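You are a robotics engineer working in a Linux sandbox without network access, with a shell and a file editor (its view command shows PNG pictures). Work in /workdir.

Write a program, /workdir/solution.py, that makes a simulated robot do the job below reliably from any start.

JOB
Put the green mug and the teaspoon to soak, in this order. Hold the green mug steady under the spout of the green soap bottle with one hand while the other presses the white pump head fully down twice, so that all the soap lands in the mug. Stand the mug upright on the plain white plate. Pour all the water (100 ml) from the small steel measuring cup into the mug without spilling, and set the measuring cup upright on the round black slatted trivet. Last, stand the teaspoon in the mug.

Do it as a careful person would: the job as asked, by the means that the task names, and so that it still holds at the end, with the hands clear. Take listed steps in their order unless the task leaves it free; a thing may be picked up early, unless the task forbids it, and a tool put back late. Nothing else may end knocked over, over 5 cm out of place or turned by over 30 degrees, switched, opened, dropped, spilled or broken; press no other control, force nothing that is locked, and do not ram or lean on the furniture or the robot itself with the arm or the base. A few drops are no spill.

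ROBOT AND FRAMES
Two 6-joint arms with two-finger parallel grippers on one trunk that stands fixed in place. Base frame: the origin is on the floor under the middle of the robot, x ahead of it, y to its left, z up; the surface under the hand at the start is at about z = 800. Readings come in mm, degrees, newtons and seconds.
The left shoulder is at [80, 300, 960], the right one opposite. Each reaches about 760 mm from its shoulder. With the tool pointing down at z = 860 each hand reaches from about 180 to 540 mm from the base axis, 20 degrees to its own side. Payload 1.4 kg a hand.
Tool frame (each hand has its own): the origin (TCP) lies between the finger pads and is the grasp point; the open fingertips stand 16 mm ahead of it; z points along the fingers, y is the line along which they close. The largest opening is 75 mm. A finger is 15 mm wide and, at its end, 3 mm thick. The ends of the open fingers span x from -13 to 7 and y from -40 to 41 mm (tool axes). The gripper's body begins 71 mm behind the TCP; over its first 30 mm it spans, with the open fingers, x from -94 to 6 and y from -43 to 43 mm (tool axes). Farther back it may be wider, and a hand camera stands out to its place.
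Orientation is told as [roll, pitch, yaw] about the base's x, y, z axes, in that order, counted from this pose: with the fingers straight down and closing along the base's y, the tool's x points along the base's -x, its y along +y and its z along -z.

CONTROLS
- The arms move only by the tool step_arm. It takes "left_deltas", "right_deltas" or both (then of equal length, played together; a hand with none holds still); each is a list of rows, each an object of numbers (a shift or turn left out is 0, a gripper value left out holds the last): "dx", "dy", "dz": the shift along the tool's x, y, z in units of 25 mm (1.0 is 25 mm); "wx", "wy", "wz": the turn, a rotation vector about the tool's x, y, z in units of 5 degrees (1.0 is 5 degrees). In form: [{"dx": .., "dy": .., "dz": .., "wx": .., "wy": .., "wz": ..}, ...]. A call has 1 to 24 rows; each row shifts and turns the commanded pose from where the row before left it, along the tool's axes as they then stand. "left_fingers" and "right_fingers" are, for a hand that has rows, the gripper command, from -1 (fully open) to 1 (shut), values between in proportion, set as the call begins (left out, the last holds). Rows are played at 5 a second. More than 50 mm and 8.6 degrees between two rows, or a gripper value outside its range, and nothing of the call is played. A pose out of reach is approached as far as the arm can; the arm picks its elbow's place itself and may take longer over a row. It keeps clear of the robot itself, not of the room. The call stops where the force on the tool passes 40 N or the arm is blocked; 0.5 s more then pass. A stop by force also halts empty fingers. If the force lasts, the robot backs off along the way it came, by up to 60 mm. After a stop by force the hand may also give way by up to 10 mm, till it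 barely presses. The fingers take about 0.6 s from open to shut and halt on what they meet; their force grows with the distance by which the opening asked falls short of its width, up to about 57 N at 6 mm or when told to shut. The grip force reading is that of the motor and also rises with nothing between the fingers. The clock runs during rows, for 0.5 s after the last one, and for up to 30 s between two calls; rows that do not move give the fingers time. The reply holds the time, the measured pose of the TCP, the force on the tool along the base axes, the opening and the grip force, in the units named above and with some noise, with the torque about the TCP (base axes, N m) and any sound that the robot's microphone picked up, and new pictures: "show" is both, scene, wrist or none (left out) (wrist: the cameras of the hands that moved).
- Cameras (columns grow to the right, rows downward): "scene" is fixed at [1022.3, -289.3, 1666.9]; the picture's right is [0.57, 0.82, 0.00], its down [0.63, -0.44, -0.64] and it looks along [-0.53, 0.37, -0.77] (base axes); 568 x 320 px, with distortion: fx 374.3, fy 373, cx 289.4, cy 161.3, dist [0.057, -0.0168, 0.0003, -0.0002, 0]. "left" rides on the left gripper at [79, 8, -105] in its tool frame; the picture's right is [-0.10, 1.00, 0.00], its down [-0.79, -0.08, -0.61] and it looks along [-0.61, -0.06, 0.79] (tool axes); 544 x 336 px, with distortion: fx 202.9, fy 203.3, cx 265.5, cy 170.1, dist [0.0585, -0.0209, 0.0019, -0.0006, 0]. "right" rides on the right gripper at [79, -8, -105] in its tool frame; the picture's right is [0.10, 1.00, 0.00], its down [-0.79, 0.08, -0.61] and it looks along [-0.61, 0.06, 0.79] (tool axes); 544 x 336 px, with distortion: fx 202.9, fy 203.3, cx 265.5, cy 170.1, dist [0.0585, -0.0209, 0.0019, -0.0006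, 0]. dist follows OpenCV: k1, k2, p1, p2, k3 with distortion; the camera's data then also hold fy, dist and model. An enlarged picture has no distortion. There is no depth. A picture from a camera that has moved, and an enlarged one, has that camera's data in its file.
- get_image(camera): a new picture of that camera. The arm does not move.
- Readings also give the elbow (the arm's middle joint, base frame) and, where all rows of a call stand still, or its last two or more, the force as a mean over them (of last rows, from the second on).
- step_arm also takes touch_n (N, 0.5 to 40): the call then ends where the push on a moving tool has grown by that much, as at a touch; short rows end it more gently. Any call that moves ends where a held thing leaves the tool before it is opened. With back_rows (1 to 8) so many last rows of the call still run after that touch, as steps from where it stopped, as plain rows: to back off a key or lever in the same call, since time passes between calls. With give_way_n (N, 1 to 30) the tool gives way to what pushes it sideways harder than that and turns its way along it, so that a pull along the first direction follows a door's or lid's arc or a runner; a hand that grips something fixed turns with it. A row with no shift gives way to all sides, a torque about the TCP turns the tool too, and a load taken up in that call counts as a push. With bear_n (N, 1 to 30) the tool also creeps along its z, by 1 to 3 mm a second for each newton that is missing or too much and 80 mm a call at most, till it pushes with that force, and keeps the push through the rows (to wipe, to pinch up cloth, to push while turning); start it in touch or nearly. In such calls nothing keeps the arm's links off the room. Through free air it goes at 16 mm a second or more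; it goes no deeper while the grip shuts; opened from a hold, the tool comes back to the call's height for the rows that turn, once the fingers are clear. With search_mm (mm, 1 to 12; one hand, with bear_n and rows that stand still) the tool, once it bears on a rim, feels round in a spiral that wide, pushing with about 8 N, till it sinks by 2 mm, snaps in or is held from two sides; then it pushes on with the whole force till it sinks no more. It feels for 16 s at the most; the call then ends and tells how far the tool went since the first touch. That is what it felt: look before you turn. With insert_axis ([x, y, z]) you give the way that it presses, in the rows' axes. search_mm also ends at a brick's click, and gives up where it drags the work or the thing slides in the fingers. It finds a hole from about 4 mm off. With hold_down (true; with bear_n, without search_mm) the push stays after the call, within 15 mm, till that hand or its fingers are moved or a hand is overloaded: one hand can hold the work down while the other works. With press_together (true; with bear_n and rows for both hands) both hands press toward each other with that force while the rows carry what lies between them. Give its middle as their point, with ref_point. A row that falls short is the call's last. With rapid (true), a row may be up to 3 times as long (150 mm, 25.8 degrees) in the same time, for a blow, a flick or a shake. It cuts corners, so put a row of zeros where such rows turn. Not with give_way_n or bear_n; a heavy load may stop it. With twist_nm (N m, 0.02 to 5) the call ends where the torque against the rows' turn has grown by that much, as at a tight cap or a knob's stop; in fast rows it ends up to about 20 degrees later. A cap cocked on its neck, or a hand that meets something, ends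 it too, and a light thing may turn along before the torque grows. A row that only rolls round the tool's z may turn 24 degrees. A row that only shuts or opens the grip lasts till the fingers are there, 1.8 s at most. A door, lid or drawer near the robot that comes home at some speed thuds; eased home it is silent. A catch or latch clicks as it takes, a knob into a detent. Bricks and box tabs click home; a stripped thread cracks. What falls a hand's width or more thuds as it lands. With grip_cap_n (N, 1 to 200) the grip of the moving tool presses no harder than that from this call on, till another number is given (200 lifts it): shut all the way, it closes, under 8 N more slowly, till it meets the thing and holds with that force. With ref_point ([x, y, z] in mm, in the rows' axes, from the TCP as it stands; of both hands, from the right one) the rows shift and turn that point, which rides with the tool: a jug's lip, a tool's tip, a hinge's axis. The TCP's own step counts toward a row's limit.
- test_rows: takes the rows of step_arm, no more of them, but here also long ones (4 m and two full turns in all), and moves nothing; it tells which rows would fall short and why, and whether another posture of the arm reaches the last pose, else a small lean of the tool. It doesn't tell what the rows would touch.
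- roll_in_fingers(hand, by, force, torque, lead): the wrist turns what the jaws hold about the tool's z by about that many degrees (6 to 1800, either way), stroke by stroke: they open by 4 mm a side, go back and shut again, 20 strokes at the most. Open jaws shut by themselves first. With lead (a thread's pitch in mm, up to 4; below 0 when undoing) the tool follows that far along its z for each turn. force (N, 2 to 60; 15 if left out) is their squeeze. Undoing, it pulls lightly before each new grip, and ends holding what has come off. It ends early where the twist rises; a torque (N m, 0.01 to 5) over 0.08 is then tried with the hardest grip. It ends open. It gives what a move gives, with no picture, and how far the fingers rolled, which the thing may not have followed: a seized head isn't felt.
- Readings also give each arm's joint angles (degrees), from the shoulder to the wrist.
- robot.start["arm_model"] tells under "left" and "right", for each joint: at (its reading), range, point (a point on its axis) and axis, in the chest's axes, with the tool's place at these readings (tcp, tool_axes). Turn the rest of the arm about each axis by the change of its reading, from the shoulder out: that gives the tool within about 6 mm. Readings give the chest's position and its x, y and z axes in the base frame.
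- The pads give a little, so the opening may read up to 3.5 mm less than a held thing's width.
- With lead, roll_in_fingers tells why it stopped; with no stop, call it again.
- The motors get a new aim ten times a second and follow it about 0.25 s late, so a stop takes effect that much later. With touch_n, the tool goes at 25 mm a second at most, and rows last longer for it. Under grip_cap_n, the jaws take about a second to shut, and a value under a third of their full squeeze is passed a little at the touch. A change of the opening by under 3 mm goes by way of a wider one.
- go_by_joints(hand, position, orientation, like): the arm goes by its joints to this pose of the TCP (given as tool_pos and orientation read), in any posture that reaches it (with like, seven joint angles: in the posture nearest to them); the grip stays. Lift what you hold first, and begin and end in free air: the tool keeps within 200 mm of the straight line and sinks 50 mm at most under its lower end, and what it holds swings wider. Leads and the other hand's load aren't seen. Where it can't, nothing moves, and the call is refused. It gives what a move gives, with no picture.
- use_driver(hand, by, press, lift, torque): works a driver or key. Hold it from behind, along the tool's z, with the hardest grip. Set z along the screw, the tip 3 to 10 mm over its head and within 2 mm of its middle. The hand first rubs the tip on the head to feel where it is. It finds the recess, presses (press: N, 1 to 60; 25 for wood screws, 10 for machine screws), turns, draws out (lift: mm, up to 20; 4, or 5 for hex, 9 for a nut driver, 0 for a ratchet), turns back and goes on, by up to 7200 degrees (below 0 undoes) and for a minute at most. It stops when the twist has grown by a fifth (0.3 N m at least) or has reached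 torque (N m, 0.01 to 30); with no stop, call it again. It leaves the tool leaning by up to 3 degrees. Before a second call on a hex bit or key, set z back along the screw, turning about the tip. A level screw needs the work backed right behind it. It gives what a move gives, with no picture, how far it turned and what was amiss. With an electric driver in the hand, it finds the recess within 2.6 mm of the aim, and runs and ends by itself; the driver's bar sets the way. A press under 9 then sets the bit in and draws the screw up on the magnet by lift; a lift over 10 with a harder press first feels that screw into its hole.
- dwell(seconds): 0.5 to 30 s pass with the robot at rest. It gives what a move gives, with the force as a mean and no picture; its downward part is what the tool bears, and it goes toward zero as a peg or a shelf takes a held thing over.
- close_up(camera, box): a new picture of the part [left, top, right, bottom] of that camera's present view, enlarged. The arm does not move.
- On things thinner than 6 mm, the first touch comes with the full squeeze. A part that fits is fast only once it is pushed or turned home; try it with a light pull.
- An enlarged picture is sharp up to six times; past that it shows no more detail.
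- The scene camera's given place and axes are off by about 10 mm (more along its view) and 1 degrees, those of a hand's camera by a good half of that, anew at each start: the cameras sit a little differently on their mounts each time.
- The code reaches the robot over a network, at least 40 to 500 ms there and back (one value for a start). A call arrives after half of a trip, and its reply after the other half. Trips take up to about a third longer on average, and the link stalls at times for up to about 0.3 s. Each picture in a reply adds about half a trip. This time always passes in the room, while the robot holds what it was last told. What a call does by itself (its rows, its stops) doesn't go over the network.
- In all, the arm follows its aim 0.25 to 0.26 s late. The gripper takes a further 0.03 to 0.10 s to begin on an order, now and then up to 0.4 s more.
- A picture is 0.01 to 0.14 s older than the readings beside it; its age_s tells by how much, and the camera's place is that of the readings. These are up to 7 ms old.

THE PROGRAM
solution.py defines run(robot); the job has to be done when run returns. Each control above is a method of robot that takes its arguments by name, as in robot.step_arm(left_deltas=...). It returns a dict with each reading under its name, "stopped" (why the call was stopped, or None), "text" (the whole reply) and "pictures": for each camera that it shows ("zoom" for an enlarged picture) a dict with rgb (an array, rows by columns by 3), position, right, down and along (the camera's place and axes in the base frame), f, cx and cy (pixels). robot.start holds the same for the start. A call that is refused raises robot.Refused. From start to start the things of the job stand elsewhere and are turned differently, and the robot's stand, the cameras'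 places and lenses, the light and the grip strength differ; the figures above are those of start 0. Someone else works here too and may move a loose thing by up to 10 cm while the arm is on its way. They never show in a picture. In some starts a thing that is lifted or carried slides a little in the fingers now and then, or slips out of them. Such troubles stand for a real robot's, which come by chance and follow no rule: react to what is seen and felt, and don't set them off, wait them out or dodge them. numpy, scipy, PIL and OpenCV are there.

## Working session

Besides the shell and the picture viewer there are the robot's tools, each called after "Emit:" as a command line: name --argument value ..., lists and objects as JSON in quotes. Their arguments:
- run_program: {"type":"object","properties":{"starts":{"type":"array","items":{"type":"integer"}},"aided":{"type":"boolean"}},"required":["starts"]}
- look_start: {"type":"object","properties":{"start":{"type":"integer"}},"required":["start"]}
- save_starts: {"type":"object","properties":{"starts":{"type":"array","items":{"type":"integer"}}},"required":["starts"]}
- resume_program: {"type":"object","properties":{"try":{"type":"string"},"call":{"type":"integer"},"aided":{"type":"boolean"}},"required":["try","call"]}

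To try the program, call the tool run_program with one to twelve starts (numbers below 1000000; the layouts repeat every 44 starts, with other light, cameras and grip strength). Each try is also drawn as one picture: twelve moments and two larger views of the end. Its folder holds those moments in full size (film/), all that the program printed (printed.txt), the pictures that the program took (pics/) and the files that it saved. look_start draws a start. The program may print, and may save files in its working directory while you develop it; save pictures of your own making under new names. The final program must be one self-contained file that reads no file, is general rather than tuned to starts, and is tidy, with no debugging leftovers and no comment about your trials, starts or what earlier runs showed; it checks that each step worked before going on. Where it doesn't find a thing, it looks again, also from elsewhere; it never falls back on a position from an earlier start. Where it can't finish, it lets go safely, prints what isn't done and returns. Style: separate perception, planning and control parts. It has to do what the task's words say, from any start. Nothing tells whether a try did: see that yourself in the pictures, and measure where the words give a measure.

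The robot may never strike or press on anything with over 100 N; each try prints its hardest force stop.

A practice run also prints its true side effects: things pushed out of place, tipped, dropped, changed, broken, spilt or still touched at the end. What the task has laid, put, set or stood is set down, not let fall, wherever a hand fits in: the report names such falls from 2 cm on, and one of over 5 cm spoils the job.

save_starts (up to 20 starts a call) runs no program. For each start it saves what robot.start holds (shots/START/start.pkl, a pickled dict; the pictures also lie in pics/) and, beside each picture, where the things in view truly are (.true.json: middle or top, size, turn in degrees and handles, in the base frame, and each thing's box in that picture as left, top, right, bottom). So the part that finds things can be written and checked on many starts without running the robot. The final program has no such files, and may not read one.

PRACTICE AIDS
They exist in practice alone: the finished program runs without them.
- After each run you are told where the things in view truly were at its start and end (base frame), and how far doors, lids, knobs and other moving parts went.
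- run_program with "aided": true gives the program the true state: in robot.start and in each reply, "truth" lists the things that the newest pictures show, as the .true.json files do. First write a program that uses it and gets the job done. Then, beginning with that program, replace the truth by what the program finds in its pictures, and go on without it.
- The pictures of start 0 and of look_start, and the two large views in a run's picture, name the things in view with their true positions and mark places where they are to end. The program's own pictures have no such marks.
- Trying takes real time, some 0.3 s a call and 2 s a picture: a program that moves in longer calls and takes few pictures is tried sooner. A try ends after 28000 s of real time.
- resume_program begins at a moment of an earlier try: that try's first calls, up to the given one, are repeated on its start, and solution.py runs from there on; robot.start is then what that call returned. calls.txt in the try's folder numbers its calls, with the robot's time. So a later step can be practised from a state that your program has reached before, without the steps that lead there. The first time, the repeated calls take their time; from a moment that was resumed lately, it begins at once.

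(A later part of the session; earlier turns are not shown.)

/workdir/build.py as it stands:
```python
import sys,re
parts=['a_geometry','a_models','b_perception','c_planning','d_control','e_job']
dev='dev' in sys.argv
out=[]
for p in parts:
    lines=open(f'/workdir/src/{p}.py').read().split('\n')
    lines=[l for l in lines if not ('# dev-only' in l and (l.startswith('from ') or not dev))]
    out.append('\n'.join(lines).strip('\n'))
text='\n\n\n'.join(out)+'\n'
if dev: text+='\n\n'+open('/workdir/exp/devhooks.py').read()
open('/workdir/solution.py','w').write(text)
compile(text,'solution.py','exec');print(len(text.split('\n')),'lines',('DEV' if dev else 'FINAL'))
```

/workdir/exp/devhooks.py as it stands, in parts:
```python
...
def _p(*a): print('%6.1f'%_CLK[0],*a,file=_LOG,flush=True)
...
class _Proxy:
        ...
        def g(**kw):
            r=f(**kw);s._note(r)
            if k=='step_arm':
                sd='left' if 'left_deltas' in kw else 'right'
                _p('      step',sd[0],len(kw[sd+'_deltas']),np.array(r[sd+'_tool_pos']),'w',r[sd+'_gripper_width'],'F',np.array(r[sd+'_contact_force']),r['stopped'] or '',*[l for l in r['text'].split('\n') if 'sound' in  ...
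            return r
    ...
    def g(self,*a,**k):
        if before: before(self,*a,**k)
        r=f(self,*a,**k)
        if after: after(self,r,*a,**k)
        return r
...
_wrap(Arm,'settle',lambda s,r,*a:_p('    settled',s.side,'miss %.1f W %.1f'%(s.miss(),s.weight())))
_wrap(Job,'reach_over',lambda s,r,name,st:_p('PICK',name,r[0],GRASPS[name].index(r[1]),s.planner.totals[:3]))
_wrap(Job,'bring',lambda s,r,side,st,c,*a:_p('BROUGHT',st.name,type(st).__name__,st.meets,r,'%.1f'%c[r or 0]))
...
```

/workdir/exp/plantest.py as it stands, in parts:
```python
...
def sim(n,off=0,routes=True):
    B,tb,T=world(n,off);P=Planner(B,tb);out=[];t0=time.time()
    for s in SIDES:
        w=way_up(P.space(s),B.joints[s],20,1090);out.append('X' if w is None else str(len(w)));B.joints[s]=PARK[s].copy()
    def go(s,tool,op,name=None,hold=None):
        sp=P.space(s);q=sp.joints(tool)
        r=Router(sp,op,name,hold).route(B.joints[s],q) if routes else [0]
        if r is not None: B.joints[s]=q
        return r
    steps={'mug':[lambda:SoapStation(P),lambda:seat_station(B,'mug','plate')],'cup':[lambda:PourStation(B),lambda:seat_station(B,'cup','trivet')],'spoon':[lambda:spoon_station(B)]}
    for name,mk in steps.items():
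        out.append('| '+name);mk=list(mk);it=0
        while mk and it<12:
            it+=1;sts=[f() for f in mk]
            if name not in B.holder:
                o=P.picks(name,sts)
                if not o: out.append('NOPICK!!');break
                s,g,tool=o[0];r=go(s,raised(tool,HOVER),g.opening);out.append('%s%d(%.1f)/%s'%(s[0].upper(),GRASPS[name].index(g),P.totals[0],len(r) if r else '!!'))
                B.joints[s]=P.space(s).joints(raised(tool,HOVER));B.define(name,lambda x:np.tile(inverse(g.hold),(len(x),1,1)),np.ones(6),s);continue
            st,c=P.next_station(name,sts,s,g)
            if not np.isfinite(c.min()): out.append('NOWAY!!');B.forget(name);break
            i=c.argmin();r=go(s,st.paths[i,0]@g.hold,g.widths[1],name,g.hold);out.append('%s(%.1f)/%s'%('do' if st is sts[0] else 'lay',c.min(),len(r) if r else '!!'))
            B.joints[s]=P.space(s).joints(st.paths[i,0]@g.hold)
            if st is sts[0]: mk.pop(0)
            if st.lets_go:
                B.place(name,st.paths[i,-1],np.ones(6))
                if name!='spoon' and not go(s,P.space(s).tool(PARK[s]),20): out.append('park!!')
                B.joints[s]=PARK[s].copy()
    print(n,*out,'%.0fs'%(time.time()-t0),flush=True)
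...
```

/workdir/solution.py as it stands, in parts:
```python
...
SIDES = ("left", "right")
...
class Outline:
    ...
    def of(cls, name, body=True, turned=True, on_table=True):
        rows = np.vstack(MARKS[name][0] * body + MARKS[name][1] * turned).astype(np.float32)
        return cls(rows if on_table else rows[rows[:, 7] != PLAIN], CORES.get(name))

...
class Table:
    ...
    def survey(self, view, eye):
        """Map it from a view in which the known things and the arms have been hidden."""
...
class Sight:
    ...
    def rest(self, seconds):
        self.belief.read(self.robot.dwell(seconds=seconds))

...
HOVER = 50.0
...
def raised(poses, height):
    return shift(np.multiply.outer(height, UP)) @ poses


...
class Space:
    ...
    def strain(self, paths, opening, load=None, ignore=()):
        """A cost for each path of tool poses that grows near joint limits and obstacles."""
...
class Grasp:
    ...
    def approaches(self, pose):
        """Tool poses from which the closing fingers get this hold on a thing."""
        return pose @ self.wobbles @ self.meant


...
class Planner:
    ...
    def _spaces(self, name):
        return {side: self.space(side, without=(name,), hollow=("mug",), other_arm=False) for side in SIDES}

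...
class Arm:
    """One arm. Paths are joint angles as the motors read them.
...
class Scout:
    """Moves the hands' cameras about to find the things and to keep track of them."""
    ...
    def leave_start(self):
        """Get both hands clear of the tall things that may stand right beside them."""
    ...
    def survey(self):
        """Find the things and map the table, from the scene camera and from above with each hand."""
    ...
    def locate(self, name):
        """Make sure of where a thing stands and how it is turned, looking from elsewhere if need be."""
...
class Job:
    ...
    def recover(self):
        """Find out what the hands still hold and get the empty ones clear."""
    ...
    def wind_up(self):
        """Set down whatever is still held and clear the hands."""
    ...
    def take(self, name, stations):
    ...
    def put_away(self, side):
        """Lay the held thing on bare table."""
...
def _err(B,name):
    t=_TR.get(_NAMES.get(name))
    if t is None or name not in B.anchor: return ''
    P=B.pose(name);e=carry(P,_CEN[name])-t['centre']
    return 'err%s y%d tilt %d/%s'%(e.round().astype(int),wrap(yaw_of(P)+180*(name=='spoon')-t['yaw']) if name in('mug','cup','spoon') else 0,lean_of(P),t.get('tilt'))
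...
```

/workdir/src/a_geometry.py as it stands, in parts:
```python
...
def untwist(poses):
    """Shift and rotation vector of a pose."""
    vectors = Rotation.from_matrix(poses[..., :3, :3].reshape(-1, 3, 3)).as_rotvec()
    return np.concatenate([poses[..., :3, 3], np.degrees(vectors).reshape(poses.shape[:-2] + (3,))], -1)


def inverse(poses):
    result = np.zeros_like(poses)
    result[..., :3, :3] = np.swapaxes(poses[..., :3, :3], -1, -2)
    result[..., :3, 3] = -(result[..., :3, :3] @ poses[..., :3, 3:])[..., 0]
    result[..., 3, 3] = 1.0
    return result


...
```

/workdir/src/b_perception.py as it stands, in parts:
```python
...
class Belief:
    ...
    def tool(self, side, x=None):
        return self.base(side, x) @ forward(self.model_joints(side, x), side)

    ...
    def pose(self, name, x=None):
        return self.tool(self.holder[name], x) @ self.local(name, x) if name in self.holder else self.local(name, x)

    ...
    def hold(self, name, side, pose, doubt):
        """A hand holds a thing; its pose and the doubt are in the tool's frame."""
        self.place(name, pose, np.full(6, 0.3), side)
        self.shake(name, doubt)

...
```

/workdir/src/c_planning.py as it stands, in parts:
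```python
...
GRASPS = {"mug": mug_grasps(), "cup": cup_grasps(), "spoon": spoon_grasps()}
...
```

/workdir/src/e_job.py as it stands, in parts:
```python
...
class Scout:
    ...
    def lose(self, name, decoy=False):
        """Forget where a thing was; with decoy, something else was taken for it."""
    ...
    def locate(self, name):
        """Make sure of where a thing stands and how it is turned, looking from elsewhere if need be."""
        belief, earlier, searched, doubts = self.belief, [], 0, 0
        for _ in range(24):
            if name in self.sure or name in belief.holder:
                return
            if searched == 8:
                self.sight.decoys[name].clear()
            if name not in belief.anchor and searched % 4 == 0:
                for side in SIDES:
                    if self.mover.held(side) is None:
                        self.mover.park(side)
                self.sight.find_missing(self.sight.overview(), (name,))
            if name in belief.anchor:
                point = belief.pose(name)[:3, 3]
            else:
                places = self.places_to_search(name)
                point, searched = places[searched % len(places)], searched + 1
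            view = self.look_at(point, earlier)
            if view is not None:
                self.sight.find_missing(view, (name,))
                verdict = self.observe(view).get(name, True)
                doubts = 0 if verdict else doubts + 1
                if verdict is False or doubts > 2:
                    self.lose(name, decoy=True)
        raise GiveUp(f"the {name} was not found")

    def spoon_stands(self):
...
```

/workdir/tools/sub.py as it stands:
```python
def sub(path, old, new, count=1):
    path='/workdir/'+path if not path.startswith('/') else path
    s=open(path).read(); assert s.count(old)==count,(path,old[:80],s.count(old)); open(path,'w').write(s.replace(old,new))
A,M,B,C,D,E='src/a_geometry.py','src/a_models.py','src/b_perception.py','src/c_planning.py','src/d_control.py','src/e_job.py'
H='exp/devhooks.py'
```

```bash
cd /workdir && PYTHONPATH=tools python3 - <<'E'
from sub import *
sub(E,'''                if verdict is False or doubts > 2:
                    self.lose(name, decoy=True)
''','''                if verdict is False or doubts > 2:
                    self.lose(name, decoy=True)
                    doubts = 0
''')
sub('exp/plantest.py',"""out.append('%s%d(%.1f)/%s'%(s[0].upper(),GRASPS[name].index(g),P.totals[0],len(r) if r else '!!'))""",
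"""w=untwist(inverse(B.pose(name))@tool@inverse(g.meant));out.append('%s%d%s(%.1f)/%s'%(s[0].upper(),GRASPS[name].index(g),'<%d,%d>'%(abs(w[3]),abs(w[5])) if name=='spoon' else '',P.totals[0],len(r) if r else '!!'))""")
sub('exp/plantest.py',"r=go(s,st.paths[i,0]@g.hold,","r=go(s,st.paths[i,0]@st.hold(g),")
sub(H,"""_p('PICK',name,r[0],GRASPS[name].index(r[1]),s.planner.totals[:3]))""","""_p('PICK',name,r[0],GRASPS[name].index(r[1]),s.planner.totals[:3],untwist(r[2]@inverse(r[1].meant))[3:]))""")
E
cd exp; export OMP_NUM_THREADS=1; (python3 plantest.py 0 $(seq 0 21) > /tmp/p0.txt 2>&1 & python3 plantest.py 0 $(seq 22 43) > /tmp/p1.txt 2>&1; wait); cat /tmp/p0.txt /tmp/p1.txt
```

```text
0 1 2 | mug L0(3.4)/1 do(2.8)/2 do(0.3)/2 | cup L4(4.1)/1 do(0.1)/2 do(4.0)/3 | spoon L16<24,0>(7.0)/1 lay(4.4)/1 L8<0,0>(1.4)/1 do(1.1)/2 8s
1 1 2 | mug R1(3.0)/2 do(3.0)/2 do(0.0)/3 | cup L2(3.1)/1 lay(3.1)/1 R4(0.1)/1 do(0.1)/3 do(0.0)/2 | spoon L6<0,0>(5.4)/1 lay(5.3)/1 R14<0,0>(2.3)/1 do(2.0)/2 9s
2 1 1 | mug R44(6.7)/1 lay(6.2)/1 R2(3.2)/1 do(3.2)/2 do(0.0)/2 | cup L3(7.4)/1 lay(7.4)/1 R4(4.4)/1 do(0.8)/2 lay(3.6)/2 L5(0.6)/1 do(0.3)/2 | spoon L2<0,0>(4.9)/1 lay(4.9)/1 R8<0,0>(1.9)/1 do(1.4)/2 7s
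3 1 1 | mug L1(2.3)/2 do(2.3)/2 do(0.0)/2 | cup L4(1.7)/1 do(0.5)/2 do(0.1)/4 | spoon L8<5,9>(3.9)/1 do(1.1)/2 8s
4 1 1 | mug R2(4.1)/1 do(4.1)/1 do(0.0)/2 | cup R4(4.0)/1 do(0.8)/2 lay(3.2)/2 L4(0.2)/1 do(0.2)/1 | spoon L6<0,0>(4.7)/1 lay(4.7)/1 R8<0,0>(1.7)/1 do(1.4)/2 3s
5 1 2 | mug R67(9.8)/1 lay(9.1)/1 L2(6.0)/2 do(2.7)/2 lay(3.3)/2 R1(0.0)/2 do(0.0)/2 | cup R4(0.2)/1 do(0.0)/2 do(0.2)/3 | spoon R18<11,9>(5.5)/2 lay(4.5)/1 R8<0,0>(1.5)/1 do(1.2)/2 15s
6 1 1 | mug L1(2.5)/2 do(2.5)/2 do(0.0)/2 | cup L7(5.9)/1 lay(5.4)/1 L4(2.4)/1 do(0.0)/2 do(2.4)/2 | spoon L21<12,0>(6.0)/1 lay(4.4)/2 L8<0,0>(1.4)/1 do(1.1)/2 14s
7 1 2 | mug R61(4.0)/1 do(3.3)/2 do(0.0)/2 | cup L7(6.5)/1 lay(5.9)/1 L5(2.9)/1 do(0.5)/2 do(2.0)/4 | spoon L18<11,9>(5.8)/1 lay(4.4)/2 L8<0,0>(1.4)/1 do(1.1)/2 9s
8 1 1 | mug R0(3.6)/2 do(3.0)/2 do(0.0)/2 | cup R5(0.8)/1 do(0.2)/2 do(0.3)/3 | spoon L6<0,0>(4.8)/1 lay(4.6)/1 R8<0,0>(1.6)/1 do(1.3)/2 10s
9 1 1 | mug R0(3.3)/2 do(3.0)/2 do(0.0)/2 | cup R4(0.7)/2 do(0.0)/3 do(0.7)/2 | spoon R15<0,0>(2.0)/2 do(1.0)/2 8s
10 1 1 | mug L65(3.7)/2 do(3.0)/2 do(0.0)/2 | cup L8(4.5)/1 lay(4.1)/1 L4(0.9)/1 do(0.6)/2 do(0.2)/3 | spoon L0<8,9>(4.4)/1 do(2.1)/2 11s
11 1 2 | mug R72(4.0)/1 do(3.5)/2 do(0.0)/2 | cup L9(4.0)/1 lay(3.6)/1 R4(0.6)/1 do(0.1)/2 do(0.5)/2 | spoon R9<3,0>(3.2)/2 do(2.3)/2 8s
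12 1 1 | mug R29(3.5)/1 do(2.8)/2 do(0.0)/3 | cup L9(3.6)/1 lay(3.2)/1 R4(0.2)/1 do(0.1)/2 do(0.0)/4 | spoon R15<2,19>(4.3)/2 do(1.4)/2 10s
13 1 1 | mug R1(2.4)/1 do(2.4)/1 do(0.0)/3 | cup L2(3.1)/1 lay(3.1)/1 R4(0.1)/2 do(0.0)/2 do(0.0)/3 | spoon R15<2,9>(3.2)/2 do(1.0)/2 9s
14 1 1 | mug R1(2.4)/1 do(2.4)/1 do(0.0)/3 | cup R4(0.2)/2 do(0.2)/2 do(0.0)/2 | spoon L8<0,0>(4.3)/1 do(3.9)/3 9s
15 1 1 | mug L65(3.7)/1 do(3.0)/2 do(0.0)/2 | cup L4(0.7)/1 do(0.5)/2 do(0.0)/3 | spoon L18<12,0>(5.1)/1 lay(4.4)/2 L8<0,0>(1.4)/1 do(1.1)/2 9s
16 1 2 | mug R57(3.9)/1 do(3.2)/2 do(0.0)/2 | cup R4(4.1)/2 do(0.1)/2 do(4.0)/3 | spoon R21<23,9>(9.0)/2 lay(4.8)/1 R8<0,0>(1.8)/1 do(1.5)/2 8s
17 1 2 | mug R29(4.0)/1 do(3.3)/2 do(0.0)/2 | cup L4(0.7)/1 do(0.5)/2 do(0.2)/4 | spoon L18<24,0>(6.2)/1 lay(4.4)/2 L8<0,0>(1.4)/1 do(1.1)/2 9s
18 1 1 | mug R0(3.3)/2 do(3.0)/2 do(0.0)/2 | cup R4(0.2)/1 do(0.0)/2 do(0.2)/3 | spoon L2<4,0>(4.9)/1 lay(4.5)/1 R8<0,0>(1.5)/1 do(1.2)/2 9s
19 1 2 | mug L1(2.2)/1 do(2.2)/2 do(0.0)/2 | cup L7(3.6)/1 lay(3.2)/1 L4(0.2)/1 do(0.2)/4 do(0.0)/2 | spoon L18<0,10>(5.0)/1 lay(4.4)/2 L8<0,0>(1.4)/1 do(1.1)/2 11s
20 1 2 | mug R33(3.9)/1 do(3.2)/3 do(0.0)/2 | cup L2(3.3)/1 lay(3.3)/1 R4(0.1)/1 do(0.1)/2 do(0.0)/2 | spoon R15<0,0>(2.1)/2 do(1.2)/2 8s
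21 1 1 | mug L1(3.3)/1 do(2.2)/1 do(0.0)/2 | cup L4(0.8)/1 do(0.5)/2 do(0.2)/3 | spoon L18<11,9>(5.4)/1 lay(4.4)/1 L8<0,0>(1.4)/1 do(1.1)/2 9s
22 1 1 | mug L1(2.4)/1 do(2.3)/2 do(0.0)/2 | cup L8(4.1)/1 lay(3.7)/1 L4(0.6)/1 do(0.5)/2 do(0.0)/3 | spoon L8<2,9>(2.4)/1 do(1.1)/2 9s
23 1 2 | mug R1(2.7)/2 do(2.7)/1 do(0.0)/2 | cup L7(3.8)/1 lay(3.1)/2 L4(0.1)/1 do(0.0)/2 do(0.0)/3 | spoon L17<24,0>(6.3)/1 lay(4.4)/2 L8<0,0>(1.4)/1 do(1.1)/2 11s
24 1 1 | mug R2(2.2)/2 do(2.2)/2 do(0.0)/3 | cup L4(0.4)/1 do(0.4)/2 do(0.0)/4 | spoon L9<0,0>(2.4)/1 do(2.1)/2 8s
25 1 1 | mug L1(2.3)/2 do(2.3)/2 do(0.0)/2 | cup L4(0.3)/1 do(0.2)/2 do(0.0)/3 | spoon L8<3,0>(2.0)/1 do(1.1)/2 9s
26 1 1 | mug L1(2.3)/2 do(2.3)/2 do(0.0)/2 | cup L4(2.3)/1 do(0.3)/2 do(0.4)/3 | spoon L0<9,0>(3.9)/1 do(2.1)/2 8s
27 1 1 | mug R2(4.1)/1 do(4.1)/1 do(0.0)/2 | cup R5(6.2)/1 do(0.8)/2 lay(5.2)/2 L5(2.2)/1 do(1.9)/2 | spoon L2<0,0>(5.0)/1 lay(5.0)/1 R8<0,0>(2.0)/1 do(1.7)/2 3s
28 1 1 | mug R2(3.2)/1 do(3.2)/2 do(0.0)/2 | cup L9(8.3)/1 lay(7.9)/1 R4(4.9)/1 do(0.8)/2 lay(4.1)/2 L4(1.1)/1 do(1.1)/2 | spoon L6<0,0>(5.2)/1 lay(4.9)/1 R8<0,0>(1.9)/1 do(1.4)/2 4s
29 1 1 | mug R72(4.0)/1 do(3.5)/2 do(0.0)/2 | cup L3(5.1)/1 lay(5.1)/1 R4(2.1)/1 do(0.2)/2 do(1.9)/3 | spoon R20<11,9>(6.4)/2 lay(4.7)/1 R8<0,0>(1.7)/1 do(1.4)/2 8s
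30 1 2 | mug R0(3.3)/2 do(3.0)/2 do(0.0)/2 | cup R4(2.2)/1 do(0.1)/2 do(2.1)/2 | spoon R16<11,9>(6.5)/2 lay(5.0)/1 R8<0,0>(2.0)/1 do(1.7)/2 9s
31 1 2 | mug R2(2.3)/2 do(2.2)/2 do(0.0)/2 | cup L4(2.1)/1 do(0.0)/2 do(2.1)/2 | spoon L8<2,9>(3.2)/1 do(1.1)/3 9s
32 1 2 | mug R2(2.4)/2 do(2.4)/3 do(0.0)/3 | cup L8(4.6)/1 lay(4.2)/1 L4(1.1)/1 do(0.1)/2 do(0.8)/4 | spoon L22<11,9>(5.5)/1 lay(4.4)/2 L8<0,0>(1.4)/1 do(1.1)/2 9s
33 1 1 | mug R13(3.5)/1 do(2.8)/1 do(0.0)/2 | cup L7(5.0)/1 lay(4.6)/1 R5(1.6)/1 do(0.2)/2 do(1.1)/2 | spoon R15<0,0>(2.1)/2 do(1.2)/3 8s
34 1 1 | mug R21(3.5)/1 do(2.8)/2 do(0.0)/2 | cup L6(3.5)/1 do(0.6)/2 do(0.0)/3 | spoon L8<3,0>(3.3)/1 do(2.5)/2 8s
35 1 1 | mug NOPICK!! | cup L6(2.2)/1 do(0.2)/2 do(0.2)/2 | spoon L8<0,0>(2.6)/1 do(1.4)/2 2s
36 1 1 | mug L73(3.6)/1 do(2.9)/2 do(0.0)/2 | cup L4(0.2)/1 do(0.0)/2 do(0.2)/3 | spoon L2<0,0>(4.4)/1 lay(4.4)/2 L8<0,0>(1.4)/1 do(1.1)/2 10s
37 1 1 | mug R29(3.5)/1 do(2.8)/2 do(0.0)/2 | cup L2(4.4)/1 lay(4.4)/1 R5(1.4)/2 do(0.2)/2 do(0.9)/3 | spoon L2<0,0>(5.2)/1 lay(5.1)/1 R8<0,0>(2.1)/2 do(1.8)/2 10s
38 1 1 | mug R2(2.2)/2 do(2.2)/2 do(0.0)/2 | cup L4(0.1)/1 do(0.0)/2 do(0.1)/3 | spoon L0<4,9>(3.6)/1 do(2.1)/3 8s
39 1 1 | mug R0(2.7)/2 do(2.4)/1 do(0.0)/2 | cup L9(3.5)/1 lay(3.1)/1 R4(0.1)/2 do(0.1)/2 do(0.0)/2 | spoon R15<0,9>(2.4)/2 do(1.1)/2 9s
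40 1 1 | mug R29(4.1)/1 do(3.4)/2 do(0.0)/2 | cup R4(0.5)/1 do(0.2)/2 do(0.4)/3 | spoon L22<12,0>(5.4)/1 lay(4.6)/1 R8<0,0>(1.6)/1 do(1.3)/2 9s
41 1 2 | mug R57(3.9)/1 do(3.2)/2 do(0.0)/3 | cup R3(3.1)/1 do(0.2)/3 do(0.2)/3 | spoon L18<12,0>(5.3)/1 lay(4.6)/1 R8<0,0>(1.6)/1 do(1.3)/2 8s
42 1 1 | mug R48(9.6)/1 lay(9.1)/2 R2(6.1)/2 do(6.1)/2 do(0.0)/2 | cup R5(4.2)/1 do(0.7)/3 lay(3.2)/2 L4(0.2)/1 do(0.2)/1 | spoon L2<0,0>(5.2)/1 lay(5.2)/1 R8<0,0>(2.2)/1 do(1.9)/2 11s
43 1 2 | mug L1(2.6)/2 do(2.2)/2 do(0.0)/2 | cup L7(3.7)/1 lay(3.3)/1 L4(0.3)/1 do(0.3)/2 do(0.0)/3 | spoon L9<3,0>(4.2)/1 do(2.1)/2 10s
```

```bash
cd /workdir && cat > exp/spoontest.py <<'E'
def _run(robot):
    arms={side:Arm(robot,side) for side in SIDES};scout=Scout(robot,arms);scout.leave_start()
    scout=Scout(robot,arms);scout.sight.rest(.5);job=Job(scout);scout.survey()
    rng=np.random.default_rng(int(abs(robot.start['left_tool_pos'][0]*10)));P=scout.planner;B=scout.belief
    stage=[False];of=Arm.fingers
    def fing(self,opening,force=200.):
        if opening==0 and stage[0]: of(self,13.)
        of(self,opening,force)
    Arm.fingers=fing
    osp=spare_station
    def sp(*a):
        s=osp(*a);s.costs=s.costs+rng.uniform(0,3,len(s.costs));return s
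    globals()['spare_station']=sp
    for k in range(7):
        try:
            scout.locate('spoon');pose=B.pose('spoon');spaces=P._spaces('spoon');opts=[]
            for side in SIDES:
                for gi,g in enumerate(GRASPS['spoon']):
                    tools=g.approaches(pose);c=spaces[side].strain(np.stack([raised(tools,HOVER),tools],1),g.opening)
                    opts+=[(g.wobble_costs[i]*.5-.5*c[i]+rng.gumbel(),side,g,tools[i],gi) for i in np.flatnonzero(np.isfinite(c))]
            if not opts: print('no options');break
            opts.sort(key=lambda o:-o[0]);P.totals=np.zeros(3);P.picks=lambda n,s:[o[1:4] for o in opts[:8]];stage[0]=rng.random()<.5
            c0=np.array(_TR['teaspoon']['centre']);ok='ok'
            try: job.take('spoon',[])
            except Trouble as t: ok=str(t)
            o=next(o for o in opts if o[2] is job.grasp and o[1]==job.side);w=untwist(inverse(pose)@o[3]@inverse(o[2].meant));gi=o[4]
            line='RES along %d head %d tilt %d slope %d skew %d two %d | %s w %.1f %s'%((72,86,48)[gi//8],180*(gi//4%2),(0,15,30,43)[gi%4],round(w[3]),round(w[5]),stage[0],ok,arms[job.side].opening,_err(B,'spoon'))
            stage[0]=False
            if ok!='ok': _p(line);job.recover();continue
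            try: job.put_away(job.side);_p(line,'| laid',_err(B,'spoon'))
            except Trouble as t: _p(line,'| lay',t);job.recover()
            if 'spoon' in B.holder: break
        except (Trouble,GiveUp) as t: _p('RES trouble',t);job.recover()
    job.wind_up()
E
python3 build.py dev && cat exp/spoontest.py >> solution.py
```

```text
2361 lines DEV
```

Emit:
run_program --starts '[0,1,2,3,5,6,15,16,21,23,25,26]' --aided true

```text
start 0: the program ran to its end; ended at 545 s after 363 calls; force stops 0; side effects: none; picture: runs/032_start0/film.png
truly, at the start (base frame, mm): mug middle [494.0, 59.0, 847.0], turned 109.0 degrees; soap pump middle [619.0, 50.0, 965.0], slid to -0.0 (shut 0.0, open 13.0); side plate middle [461.0, -190.0, 810.0], turned 28.0 degrees; measuring cup middle [497.0, 198.0, 826.0], turned 165.0 degrees; trivet middle [770.0, 180.0, 809.0], turned 90.0 degrees; teaspoon middle [632.0, 191.0, 807.0], turned -105.0 degrees; kitchen roll middle [420.0, -400.0, 915.0], turned 90.0 degrees; frying pan middle [786.0, -366.0, 840.0], turned 109.0 degrees; soap bottle middle [630.0, 50.0, 866.0], turned 0.0 degrees; plastic cup middle [823.0, -174.0, 841.0], turned 65.0 degrees; small tray middle [817.0, -124.0, 810.0], turned 90.0 degrees; skimmer middle [450.0, -700.0, 809.0], turned 90.0 degrees; measuring jug middle [830.0, 400.0, 872.0], turned 50.0 degrees
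truly, at the end (base frame, mm): mug middle [494.0, 59.0, 847.0], turned 109.0 degrees; soap pump middle [619.0, 50.0, 965.0], slid to -0.0 (shut 0.0, open 13.0); side plate middle [461.0, -190.0, 810.0], turned 28.0 degrees; measuring cup middle [497.0, 198.0, 826.0], turned 165.0 degrees; trivet middle [770.0, 180.0, 809.0], turned 90.0 degrees; teaspoon middle [418.0, 106.0, 807.0], turned -69.0 degrees; kitchen roll middle [420.0, -400.0, 915.0], turned 90.0 degrees
truly, parts that move: soap pump slides from 0 (shut) to 13 (open) mm: -0 at the start, -0 to -0 on the way, -0 at the end

start 1: the program ran to its end; ended at 493 s after 381 calls; force stops 0; side effects: none; picture: runs/032_start1/film.png
truly, at the start (base frame, mm): mug middle [313.0, -251.0, 847.0], turned 129.0 degrees; soap pump middle [519.0, -250.0, 965.0], slid to -0.0 (shut 0.0, open 13.0); side plate middle [329.0, -475.0, 810.0], turned 24.0 degrees; measuring cup middle [304.0, 42.0, 826.0], turned 138.0 degrees; trivet middle [727.0, -155.0, 809.0], turned 93.0 degrees; teaspoon middle [576.0, 59.0, 807.0], turned -68.0 degrees; soap bottle middle [530.0, -250.0, 866.0], turned 0.0 degrees; small tray middle [717.0, -424.0, 810.0], turned 90.0 degrees; plastic cup middle [723.0, -474.0, 841.0], turned 65.0 degrees; measuring jug middle [730.0, 100.0, 872.0], turned 50.0 degrees; kitchen roll middle [320.0, -700.0, 915.0], turned 90.0 degrees
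truly, at the end (base frame, mm): mug middle [313.0, -251.0, 847.0], turned 129.0 degrees; soap pump middle [519.0, -250.0, 965.0], slid to -0.0 (shut 0.0, open 13.0); side plate middle [329.0, -475.0, 810.0], turned 24.0 degrees; measuring cup middle [304.0, 42.0, 826.0], turned 138.0 degrees; trivet middle [727.0, -155.0, 809.0], turned 93.0 degrees; teaspoon middle [406.0, -53.0, 807.0], turned -155.0 degrees; kitchen roll middle [320.0, -700.0, 915.0], turned 90.0 degrees; soap bottle middle [530.0, -250.0, 866.0], turned 0.0 degrees
truly, parts that move: soap pump slides from 0 (shut) to 13 (open) mm: -0 at the start, -0 to -0 on the way, -0 at the end
solution.py:763: RuntimeWarning: invalid value encountered in cast
  index = np.int32((points[..., :2] - self.CORNER) / self.STEP + 0.5)

start 2: the program ran to its end; ended at 196 s after 126 calls; force stops 0; side effects: teaspoon is still touched; picture: runs/032_start2/film.png
truly, at the start (base frame, mm): mug middle [635.0, -73.0, 847.0], turned -35.0 degrees; soap pump middle [756.0, 49.0, 965.0], slid to -0.0 (shut 0.0, open 13.0); side plate middle [767.0, -198.0, 810.0], turned 135.0 degrees; measuring cup middle [500.0, 139.0, 826.0], turned 144.0 degrees; trivet middle [771.0, 247.0, 809.0], turned 135.0 degrees; teaspoon middle [535.0, 295.0, 807.0], turned 141.0 degrees; measuring jug middle [658.0, 445.0, 872.0], turned 95.0 degrees; soap bottle middle [764.0, 57.0, 866.0], turned 45.0 degrees
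truly, at the end (base frame, mm): mug middle [635.0, -73.0, 847.0], turned -35.0 degrees; soap pump middle [756.0, 49.0, 965.0], slid to -0.0 (shut 0.0, open 13.0); side plate middle [767.0, -198.0, 810.0], turned 135.0 degrees; measuring cup middle [500.0, 139.0, 826.0], turned 144.0 degrees; trivet middle [771.0, 247.0, 809.0], turned 135.0 degrees; teaspoon middle [388.0, 109.0, 850.0], turned 136.0 degrees; soap bottle middle [764.0, 57.0, 866.0], turned 45.0 degrees; measuring jug middle [658.0, 445.0, 872.0], turned 95.0 degrees
truly, parts that move: soap pump slides from 0 (shut) to 13 (open) mm: -0 at the start, -0 to -0 on the way, -0 at the end
clearing the right hand: there is no place for the spoon

start 3: the program ran to its end; ended at 534 s after 395 calls; force stops 0; side effects: none; picture: runs/032_start3/film.png
truly, at the start (base frame, mm): mug middle [415.0, 80.0, 847.0], turned 176.0 degrees; soap pump middle [569.0, 0.0, 965.0], slid to -0.0 (shut 0.0, open 13.0); side plate middle [405.0, -227.0, 810.0], turned 114.0 degrees; measuring cup middle [478.0, 280.0, 826.0], turned 94.0 degrees; trivet middle [754.0, 113.0, 809.0], turned -75.0 degrees; teaspoon middle [617.0, 338.0, 807.0], turned 61.0 degrees; kitchen roll middle [370.0, -450.0, 915.0], turned 90.0 degrees; soap bottle middle [580.0, 0.0, 866.0], turned 0.0 degrees; measuring jug middle [780.0, 350.0, 872.0], turned 50.0 degrees; plastic cup middle [773.0, -224.0, 841.0], turned 65.0 degrees; small tray middle [767.0, -174.0, 810.0], turned 90.0 degrees; frying pan middle [736.0, -416.0, 840.0], turned 109.0 degrees
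truly, at the end (base frame, mm): mug middle [477.0, 72.0, 847.0], turned 177.0 degrees; soap pump middle [569.0, 0.0, 965.0], slid to -0.0 (shut 0.0, open 13.0); side plate middle [405.0, -227.0, 810.0], turned 114.0 degrees; measuring cup middle [478.0, 280.0, 826.0], turned 94.0 degrees; trivet middle [754.0, 113.0, 809.0], turned -75.0 degrees; teaspoon middle [408.0, 0.0, 807.0], turned -3.0 degrees; kitchen roll middle [370.0, -450.0, 915.0], turned 90.0 degrees
truly, parts that move: soap pump slides from 0 (shut) to 13 (open) mm: -0 at the start, -0 to -0 on the way, -0 at the end; thermometer button slides from 0 (shut) to 2 (open) mm: -0 at the start, -0 to -0 on the way, -0 at the end

start 5: the program ran to its end; ended at 492 s after 366 calls; force stops 0; side effects: none; picture: runs/032_start5/film.png
truly, at the start (base frame, mm): mug middle [468.0, -238.0, 847.0], turned -114.0 degrees; soap pump middle [569.0, -300.0, 965.0], slid to -0.0 (shut 0.0, open 13.0); side plate middle [383.0, -484.0, 810.0], turned -137.0 degrees; measuring cup middle [386.0, -48.0, 826.0], turned -103.0 degrees; trivet middle [775.0, -182.0, 809.0], turned 176.0 degrees; teaspoon middle [583.0, -67.0, 807.0], turned -81.0 degrees; soap bottle middle [580.0, -300.0, 866.0], turned 0.0 degrees; small tray middle [767.0, -474.0, 810.0], turned 90.0 degrees; plastic cup middle [773.0, -524.0, 841.0], turned 65.0 degrees
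truly, at the end (base frame, mm): mug middle [468.0, -238.0, 847.0], turned -114.0 degrees; soap pump middle [569.0, -300.0, 965.0], slid to -0.0 (shut 0.0, open 13.0); side plate middle [383.0, -484.0, 810.0], turned -137.0 degrees; measuring cup middle [386.0, -48.0, 826.0], turned -103.0 degrees; trivet middle [775.0, -182.0, 809.0], turned 176.0 degrees; teaspoon middle [538.0, 5.0, 807.0], turned -151.0 degrees; kitchen roll middle [370.0, -750.0, 915.0], turned 90.0 degrees
truly, parts that move: soap pump slides from 0 (shut) to 13 (open) mm: -0 at the start, -0 to -0 on the way, -0 at the end

start 6: the program ran to its end; ended at 412 s after 329 calls; force stops 0; side effects: none; picture: runs/032_start6/film.png
truly, at the start (base frame, mm): mug middle [406.0, 105.0, 847.0], turned 135.0 degrees; soap pump middle [569.0, 100.0, 965.0], slid to -0.0 (shut 0.0, open 13.0); side plate middle [438.0, -86.0, 810.0], turned -90.0 degrees; measuring cup middle [422.0, 374.0, 826.0], turned -36.0 degrees; trivet middle [777.0, 222.0, 809.0], turned -86.0 degrees; teaspoon middle [621.0, 301.0, 807.0], turned 86.0 degrees; kitchen roll middle [370.0, -350.0, 915.0], turned 90.0 degrees; soap bottle middle [580.0, 100.0, 866.0], turned 0.0 degrees; plastic cup middle [773.0, -124.0, 841.0], turned 65.0 degrees; measuring jug middle [780.0, 450.0, 872.0], turned 50.0 degrees; frying pan middle [736.0, -316.0, 840.0], turned 109.0 degrees; small tray middle [767.0, -74.0, 810.0], turned 90.0 degrees; skimmer middle [400.0, -650.0, 809.0], turned 90.0 degrees
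truly, at the end (base frame, mm): mug middle [406.0, 105.0, 847.0], turned 135.0 degrees; soap pump middle [569.0, 100.0, 965.0], slid to -0.0 (shut 0.0, open 13.0); side plate middle [438.0, -86.0, 810.0], turned -90.0 degrees; measuring cup middle [422.0, 374.0, 826.0], turned -36.0 degrees; trivet middle [777.0, 222.0, 809.0], turned -86.0 degrees; teaspoon middle [343.0, 254.0, 807.0], turned -141.0 degrees; kitchen roll middle [370.0, -350.0, 915.0], turned 90.0 degrees; skimmer middle [400.0, -650.0, 809.0], turned 90.0 degrees
truly, parts that move: soap pump slides from 0 (shut) to 13 (open) mm: -0 at the start, -0 to -0 on the way, -0 at the end

start 15: the program ran to its end; ended at 620 s after 388 calls; force stops 0; side effects: none; picture: runs/032_start15/film.png
truly, at the start (base frame, mm): mug middle [415.0, 86.0, 847.0], turned -53.0 degrees; soap pump middle [569.0, 0.0, 965.0], slid to -0.0 (shut 0.0, open 13.0); side plate middle [394.0, -227.0, 810.0], turned 6.0 degrees; measuring cup middle [391.0, 251.0, 826.0], turned 155.0 degrees; trivet middle [730.0, 87.0, 809.0], turned 2.0 degrees; teaspoon middle [610.0, 325.0, 807.0], turned -101.0 degrees; kitchen roll middle [370.0, -450.0, 915.0], turned 90.0 degrees; soap bottle middle [580.0, 0.0, 866.0], turned 0.0 degrees; plastic cup middle [773.0, -224.0, 841.0], turned 65.0 degrees; measuring jug middle [780.0, 350.0, 872.0], turned 50.0 degrees; small tray middle [767.0, -174.0, 810.0], turned 90.0 degrees; frying pan middle [736.0, -416.0, 840.0], turned 109.0 degrees
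truly, at the end (base frame, mm): mug middle [384.0, 90.0, 847.0], turned -77.0 degrees; soap pump middle [569.0, 0.0, 965.0], slid to -0.0 (shut 0.0, open 13.0); side plate middle [394.0, -227.0, 810.0], turned 6.0 degrees; measuring cup middle [391.0, 251.0, 826.0], turned 155.0 degrees; trivet middle [730.0, 87.0, 809.0], turned 2.0 degrees; teaspoon middle [410.0, -68.0, 807.0], turned -31.0 degrees; kitchen roll middle [370.0, -450.0, 915.0], turned 90.0 degrees
truly, parts that move: soap pump slides from 0 (shut) to 13 (open) mm: -0 at the start, -0 to -0 on the way, -0 at the end

start 16: the program ran to its end; ended at 625 s after 361 calls; force stops 1, the hardest at 40 N; side effects: none; picture: runs/032_start16/film.png
truly, at the start (base frame, mm): mug middle [376.0, -184.0, 847.0], turned 5.0 degrees; soap pump middle [519.0, -250.0, 965.0], slid to -0.0 (shut 0.0, open 13.0); side plate middle [350.0, -442.0, 810.0], turned 30.0 degrees; measuring cup middle [429.0, 11.0, 826.0], turned -84.0 degrees; trivet middle [752.0, -148.0, 809.0], turned 5.0 degrees; teaspoon middle [604.0, -104.0, 807.0], turned 71.0 degrees; soap bottle middle [530.0, -250.0, 866.0], turned 0.0 degrees; small tray middle [717.0, -424.0, 810.0], turned 90.0 degrees; plastic cup middle [723.0, -474.0, 841.0], turned 65.0 degrees; measuring jug middle [730.0, 100.0, 872.0], turned 50.0 degrees; kitchen roll middle [320.0, -700.0, 915.0], turned 90.0 degrees
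truly, at the end (base frame, mm): mug middle [376.0, -184.0, 847.0], turned 5.0 degrees; soap pump middle [519.0, -250.0, 965.0], slid to -0.0 (shut 0.0, open 13.0); side plate middle [377.0, -485.0, 810.0], turned 30.0 degrees; measuring cup middle [429.0, 11.0, 826.0], turned -84.0 degrees; trivet middle [752.0, -148.0, 809.0], turned 5.0 degrees; teaspoon middle [309.0, 56.0, 807.0], turned 63.0 degrees; kitchen roll middle [320.0, -700.0, 915.0], turned 90.0 degrees; soap bottle middle [530.0, -250.0, 866.0], turned 0.0 degrees
truly, parts that move: soap pump slides from 0 (shut) to 13 (open) mm: -0 at the start, -0 to -0 on the way, -0 at the end

start 21: the program ran to its end; ended at 655 s after 406 calls; force stops 0; side effects: none; picture: runs/032_start21/film.png
truly, at the start (base frame, mm): mug middle [420.0, 62.0, 847.0], turned 97.0 degrees; soap pump middle [569.0, -50.0, 965.0], slid to -0.0 (shut 0.0, open 13.0); side plate middle [417.0, -276.0, 810.0], turned -165.0 degrees; measuring cup middle [426.0, 239.0, 826.0], turned 103.0 degrees; trivet middle [751.0, 61.0, 809.0], turned 178.0 degrees; teaspoon middle [629.0, 291.0, 807.0], turned 102.0 degrees; kitchen roll middle [370.0, -500.0, 915.0], turned 90.0 degrees; soap bottle middle [580.0, -50.0, 866.0], turned 0.0 degrees; plastic cup middle [773.0, -274.0, 841.0], turned 65.0 degrees; measuring jug middle [780.0, 300.0, 872.0], turned 50.0 degrees; small tray middle [767.0, -224.0, 810.0], turned 90.0 degrees; frying pan middle [736.0, -466.0, 840.0], turned 109.0 degrees
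truly, at the end (base frame, mm): mug middle [420.0, 62.0, 847.0], turned 97.0 degrees; soap pump middle [567.0, -44.0, 965.0], slid to -0.0 (shut 0.0, open 13.0); side plate middle [417.0, -276.0, 810.0], turned -165.0 degrees; measuring cup middle [426.0, 239.0, 826.0], turned 103.0 degrees; trivet middle [751.0, 61.0, 809.0], turned 178.0 degrees; teaspoon middle [358.0, 238.0, 807.0], turned 53.0 degrees; kitchen roll middle [370.0, -500.0, 915.0], turned 90.0 degrees
truly, parts that move: soap pump slides from 0 (shut) to 13 (open) mm: -0 at the start, -0 to 3.9 on the way, -0 at the end

start 23: the program ran to its end; ended at 450 s after 360 calls; force stops 0; side effects: none; picture: runs/032_start23/film.png
truly, at the start (base frame, mm): mug middle [367.0, 183.0, 847.0], turned -111.0 degrees; soap pump middle [569.0, 200.0, 965.0], slid to -0.0 (shut 0.0, open 13.0); side plate middle [414.0, -20.0, 810.0], turned 168.0 degrees; measuring cup middle [423.0, 427.0, 826.0], turned 53.0 degrees; trivet middle [751.0, 339.0, 809.0], turned 90.0 degrees; teaspoon middle [603.0, 560.0, 807.0], turned 119.0 degrees; kitchen roll middle [370.0, -250.0, 915.0], turned 90.0 degrees; skimmer middle [400.0, -550.0, 809.0], turned 90.0 degrees; soap bottle middle [580.0, 200.0, 866.0], turned 0.0 degrees; tongs middle [535.0, -555.0, 815.0], turned 90.0 degrees; oil bottle middle [450.0, -800.0, 931.0], turned 90.0 degrees; frying pan middle [736.0, -216.0, 840.0], turned 109.0 degrees
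truly, at the end (base frame, mm): mug middle [377.0, 122.0, 847.0], turned -160.0 degrees; soap pump middle [569.0, 200.0, 965.0], slid to -0.0 (shut 0.0, open 13.0); side plate middle [414.0, -20.0, 810.0], turned 168.0 degrees; measuring cup middle [423.0, 427.0, 826.0], turned 53.0 degrees; trivet middle [751.0, 339.0, 809.0], turned 90.0 degrees; teaspoon middle [353.0, 275.0, 807.0], turned 65.0 degrees; kitchen roll middle [370.0, -250.0, 915.0], turned 90.0 degrees; skimmer middle [400.0, -550.0, 809.0], turned 90.0 degrees; lid middle [450.0, -800.0, 1058.0], turned 90.0 degrees; tongs middle [535.0, -555.0, 815.0], turned 90.0 degrees
truly, parts that move: soap pump slides from 0 (shut) to 13 (open) mm: -0 at the start, -0 to -0 on the way, -0 at the end

start 25: the program ran to its end; ended at 523 s after 339 calls; force stops 1, the hardest at 40 N; side effects: none; picture: runs/032_start25/film.png
truly, at the start (base frame, mm): mug middle [402.0, 38.0, 847.0], turned -158.0 degrees; soap pump middle [569.0, 0.0, 965.0], slid to -0.0 (shut 0.0, open 13.0); side plate middle [392.0, -213.0, 810.0], turned -139.0 degrees; measuring cup middle [409.0, 258.0, 826.0], turned 125.0 degrees; trivet middle [741.0, 85.0, 809.0], turned 173.0 degrees; teaspoon middle [560.0, 354.0, 807.0], turned 89.0 degrees; kitchen roll middle [370.0, -450.0, 915.0], turned 90.0 degrees; soap bottle middle [580.0, 0.0, 866.0], turned 0.0 degrees; plastic cup middle [773.0, -224.0, 841.0], turned 65.0 degrees; measuring jug middle [780.0, 350.0, 872.0], turned 50.0 degrees; small tray middle [767.0, -174.0, 810.0], turned 90.0 degrees; frying pan middle [736.0, -416.0, 840.0], turned 109.0 degrees
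truly, at the end (base frame, mm): mug middle [382.0, -41.0, 847.0], turned -160.0 degrees; soap pump middle [569.0, 0.0, 965.0], slid to -0.0 (shut 0.0, open 13.0); side plate middle [392.0, -213.0, 810.0], turned -139.0 degrees; measuring cup middle [409.0, 258.0, 826.0], turned 125.0 degrees; trivet middle [741.0, 85.0, 809.0], turned 173.0 degrees; teaspoon middle [417.0, 121.0, 807.0], turned 173.0 degrees; kitchen roll middle [370.0, -450.0, 915.0], turned 90.0 degrees
truly, parts that move: soap pump slides from 0 (shut) to 13 (open) mm: -0 at the start, -0 to -0 on the way, -0 at the end

start 26: the program ran to its end; ended at 479 s after 371 calls; force stops 0; side effects: none; picture: runs/032_start26/film.png
truly, at the start (base frame, mm): mug middle [441.0, 42.0, 847.0], turned 141.0 degrees; soap pump middle [569.0, 0.0, 965.0], slid to -0.0 (shut 0.0, open 13.0); side plate middle [439.0, -211.0, 810.0], turned -1.0 degrees; measuring cup middle [439.0, 345.0, 826.0], turned 102.0 degrees; trivet middle [749.0, 113.0, 809.0], turned 90.0 degrees; teaspoon middle [590.0, 216.0, 807.0], turned -96.0 degrees; kitchen roll middle [370.0, -450.0, 915.0], turned 90.0 degrees; soap bottle middle [580.0, 0.0, 866.0], turned 0.0 degrees; plastic cup middle [773.0, -224.0, 841.0], turned 65.0 degrees; measuring jug middle [780.0, 350.0, 872.0], turned 50.0 degrees; small tray middle [767.0, -174.0, 810.0], turned 90.0 degrees; frying pan middle [736.0, -416.0, 840.0], turned 109.0 degrees
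truly, at the end (base frame, mm): mug middle [441.0, 42.0, 847.0], turned 141.0 degrees; soap pump middle [569.0, 0.0, 965.0], slid to -0.0 (shut 0.0, open 13.0); side plate middle [439.0, -211.0, 810.0], turned -1.0 degrees; measuring cup middle [439.0, 345.0, 826.0], turned 102.0 degrees; trivet middle [749.0, 113.0, 809.0], turned 90.0 degrees; teaspoon middle [466.0, 159.0, 807.0], turned -167.0 degrees; kitchen roll middle [370.0, -450.0, 915.0], turned 90.0 degrees
truly, parts that move: soap pump slides from 0 (shut) to 13 (open) mm: -0 at the start, -0 to -0 on the way, -0 at the end
```

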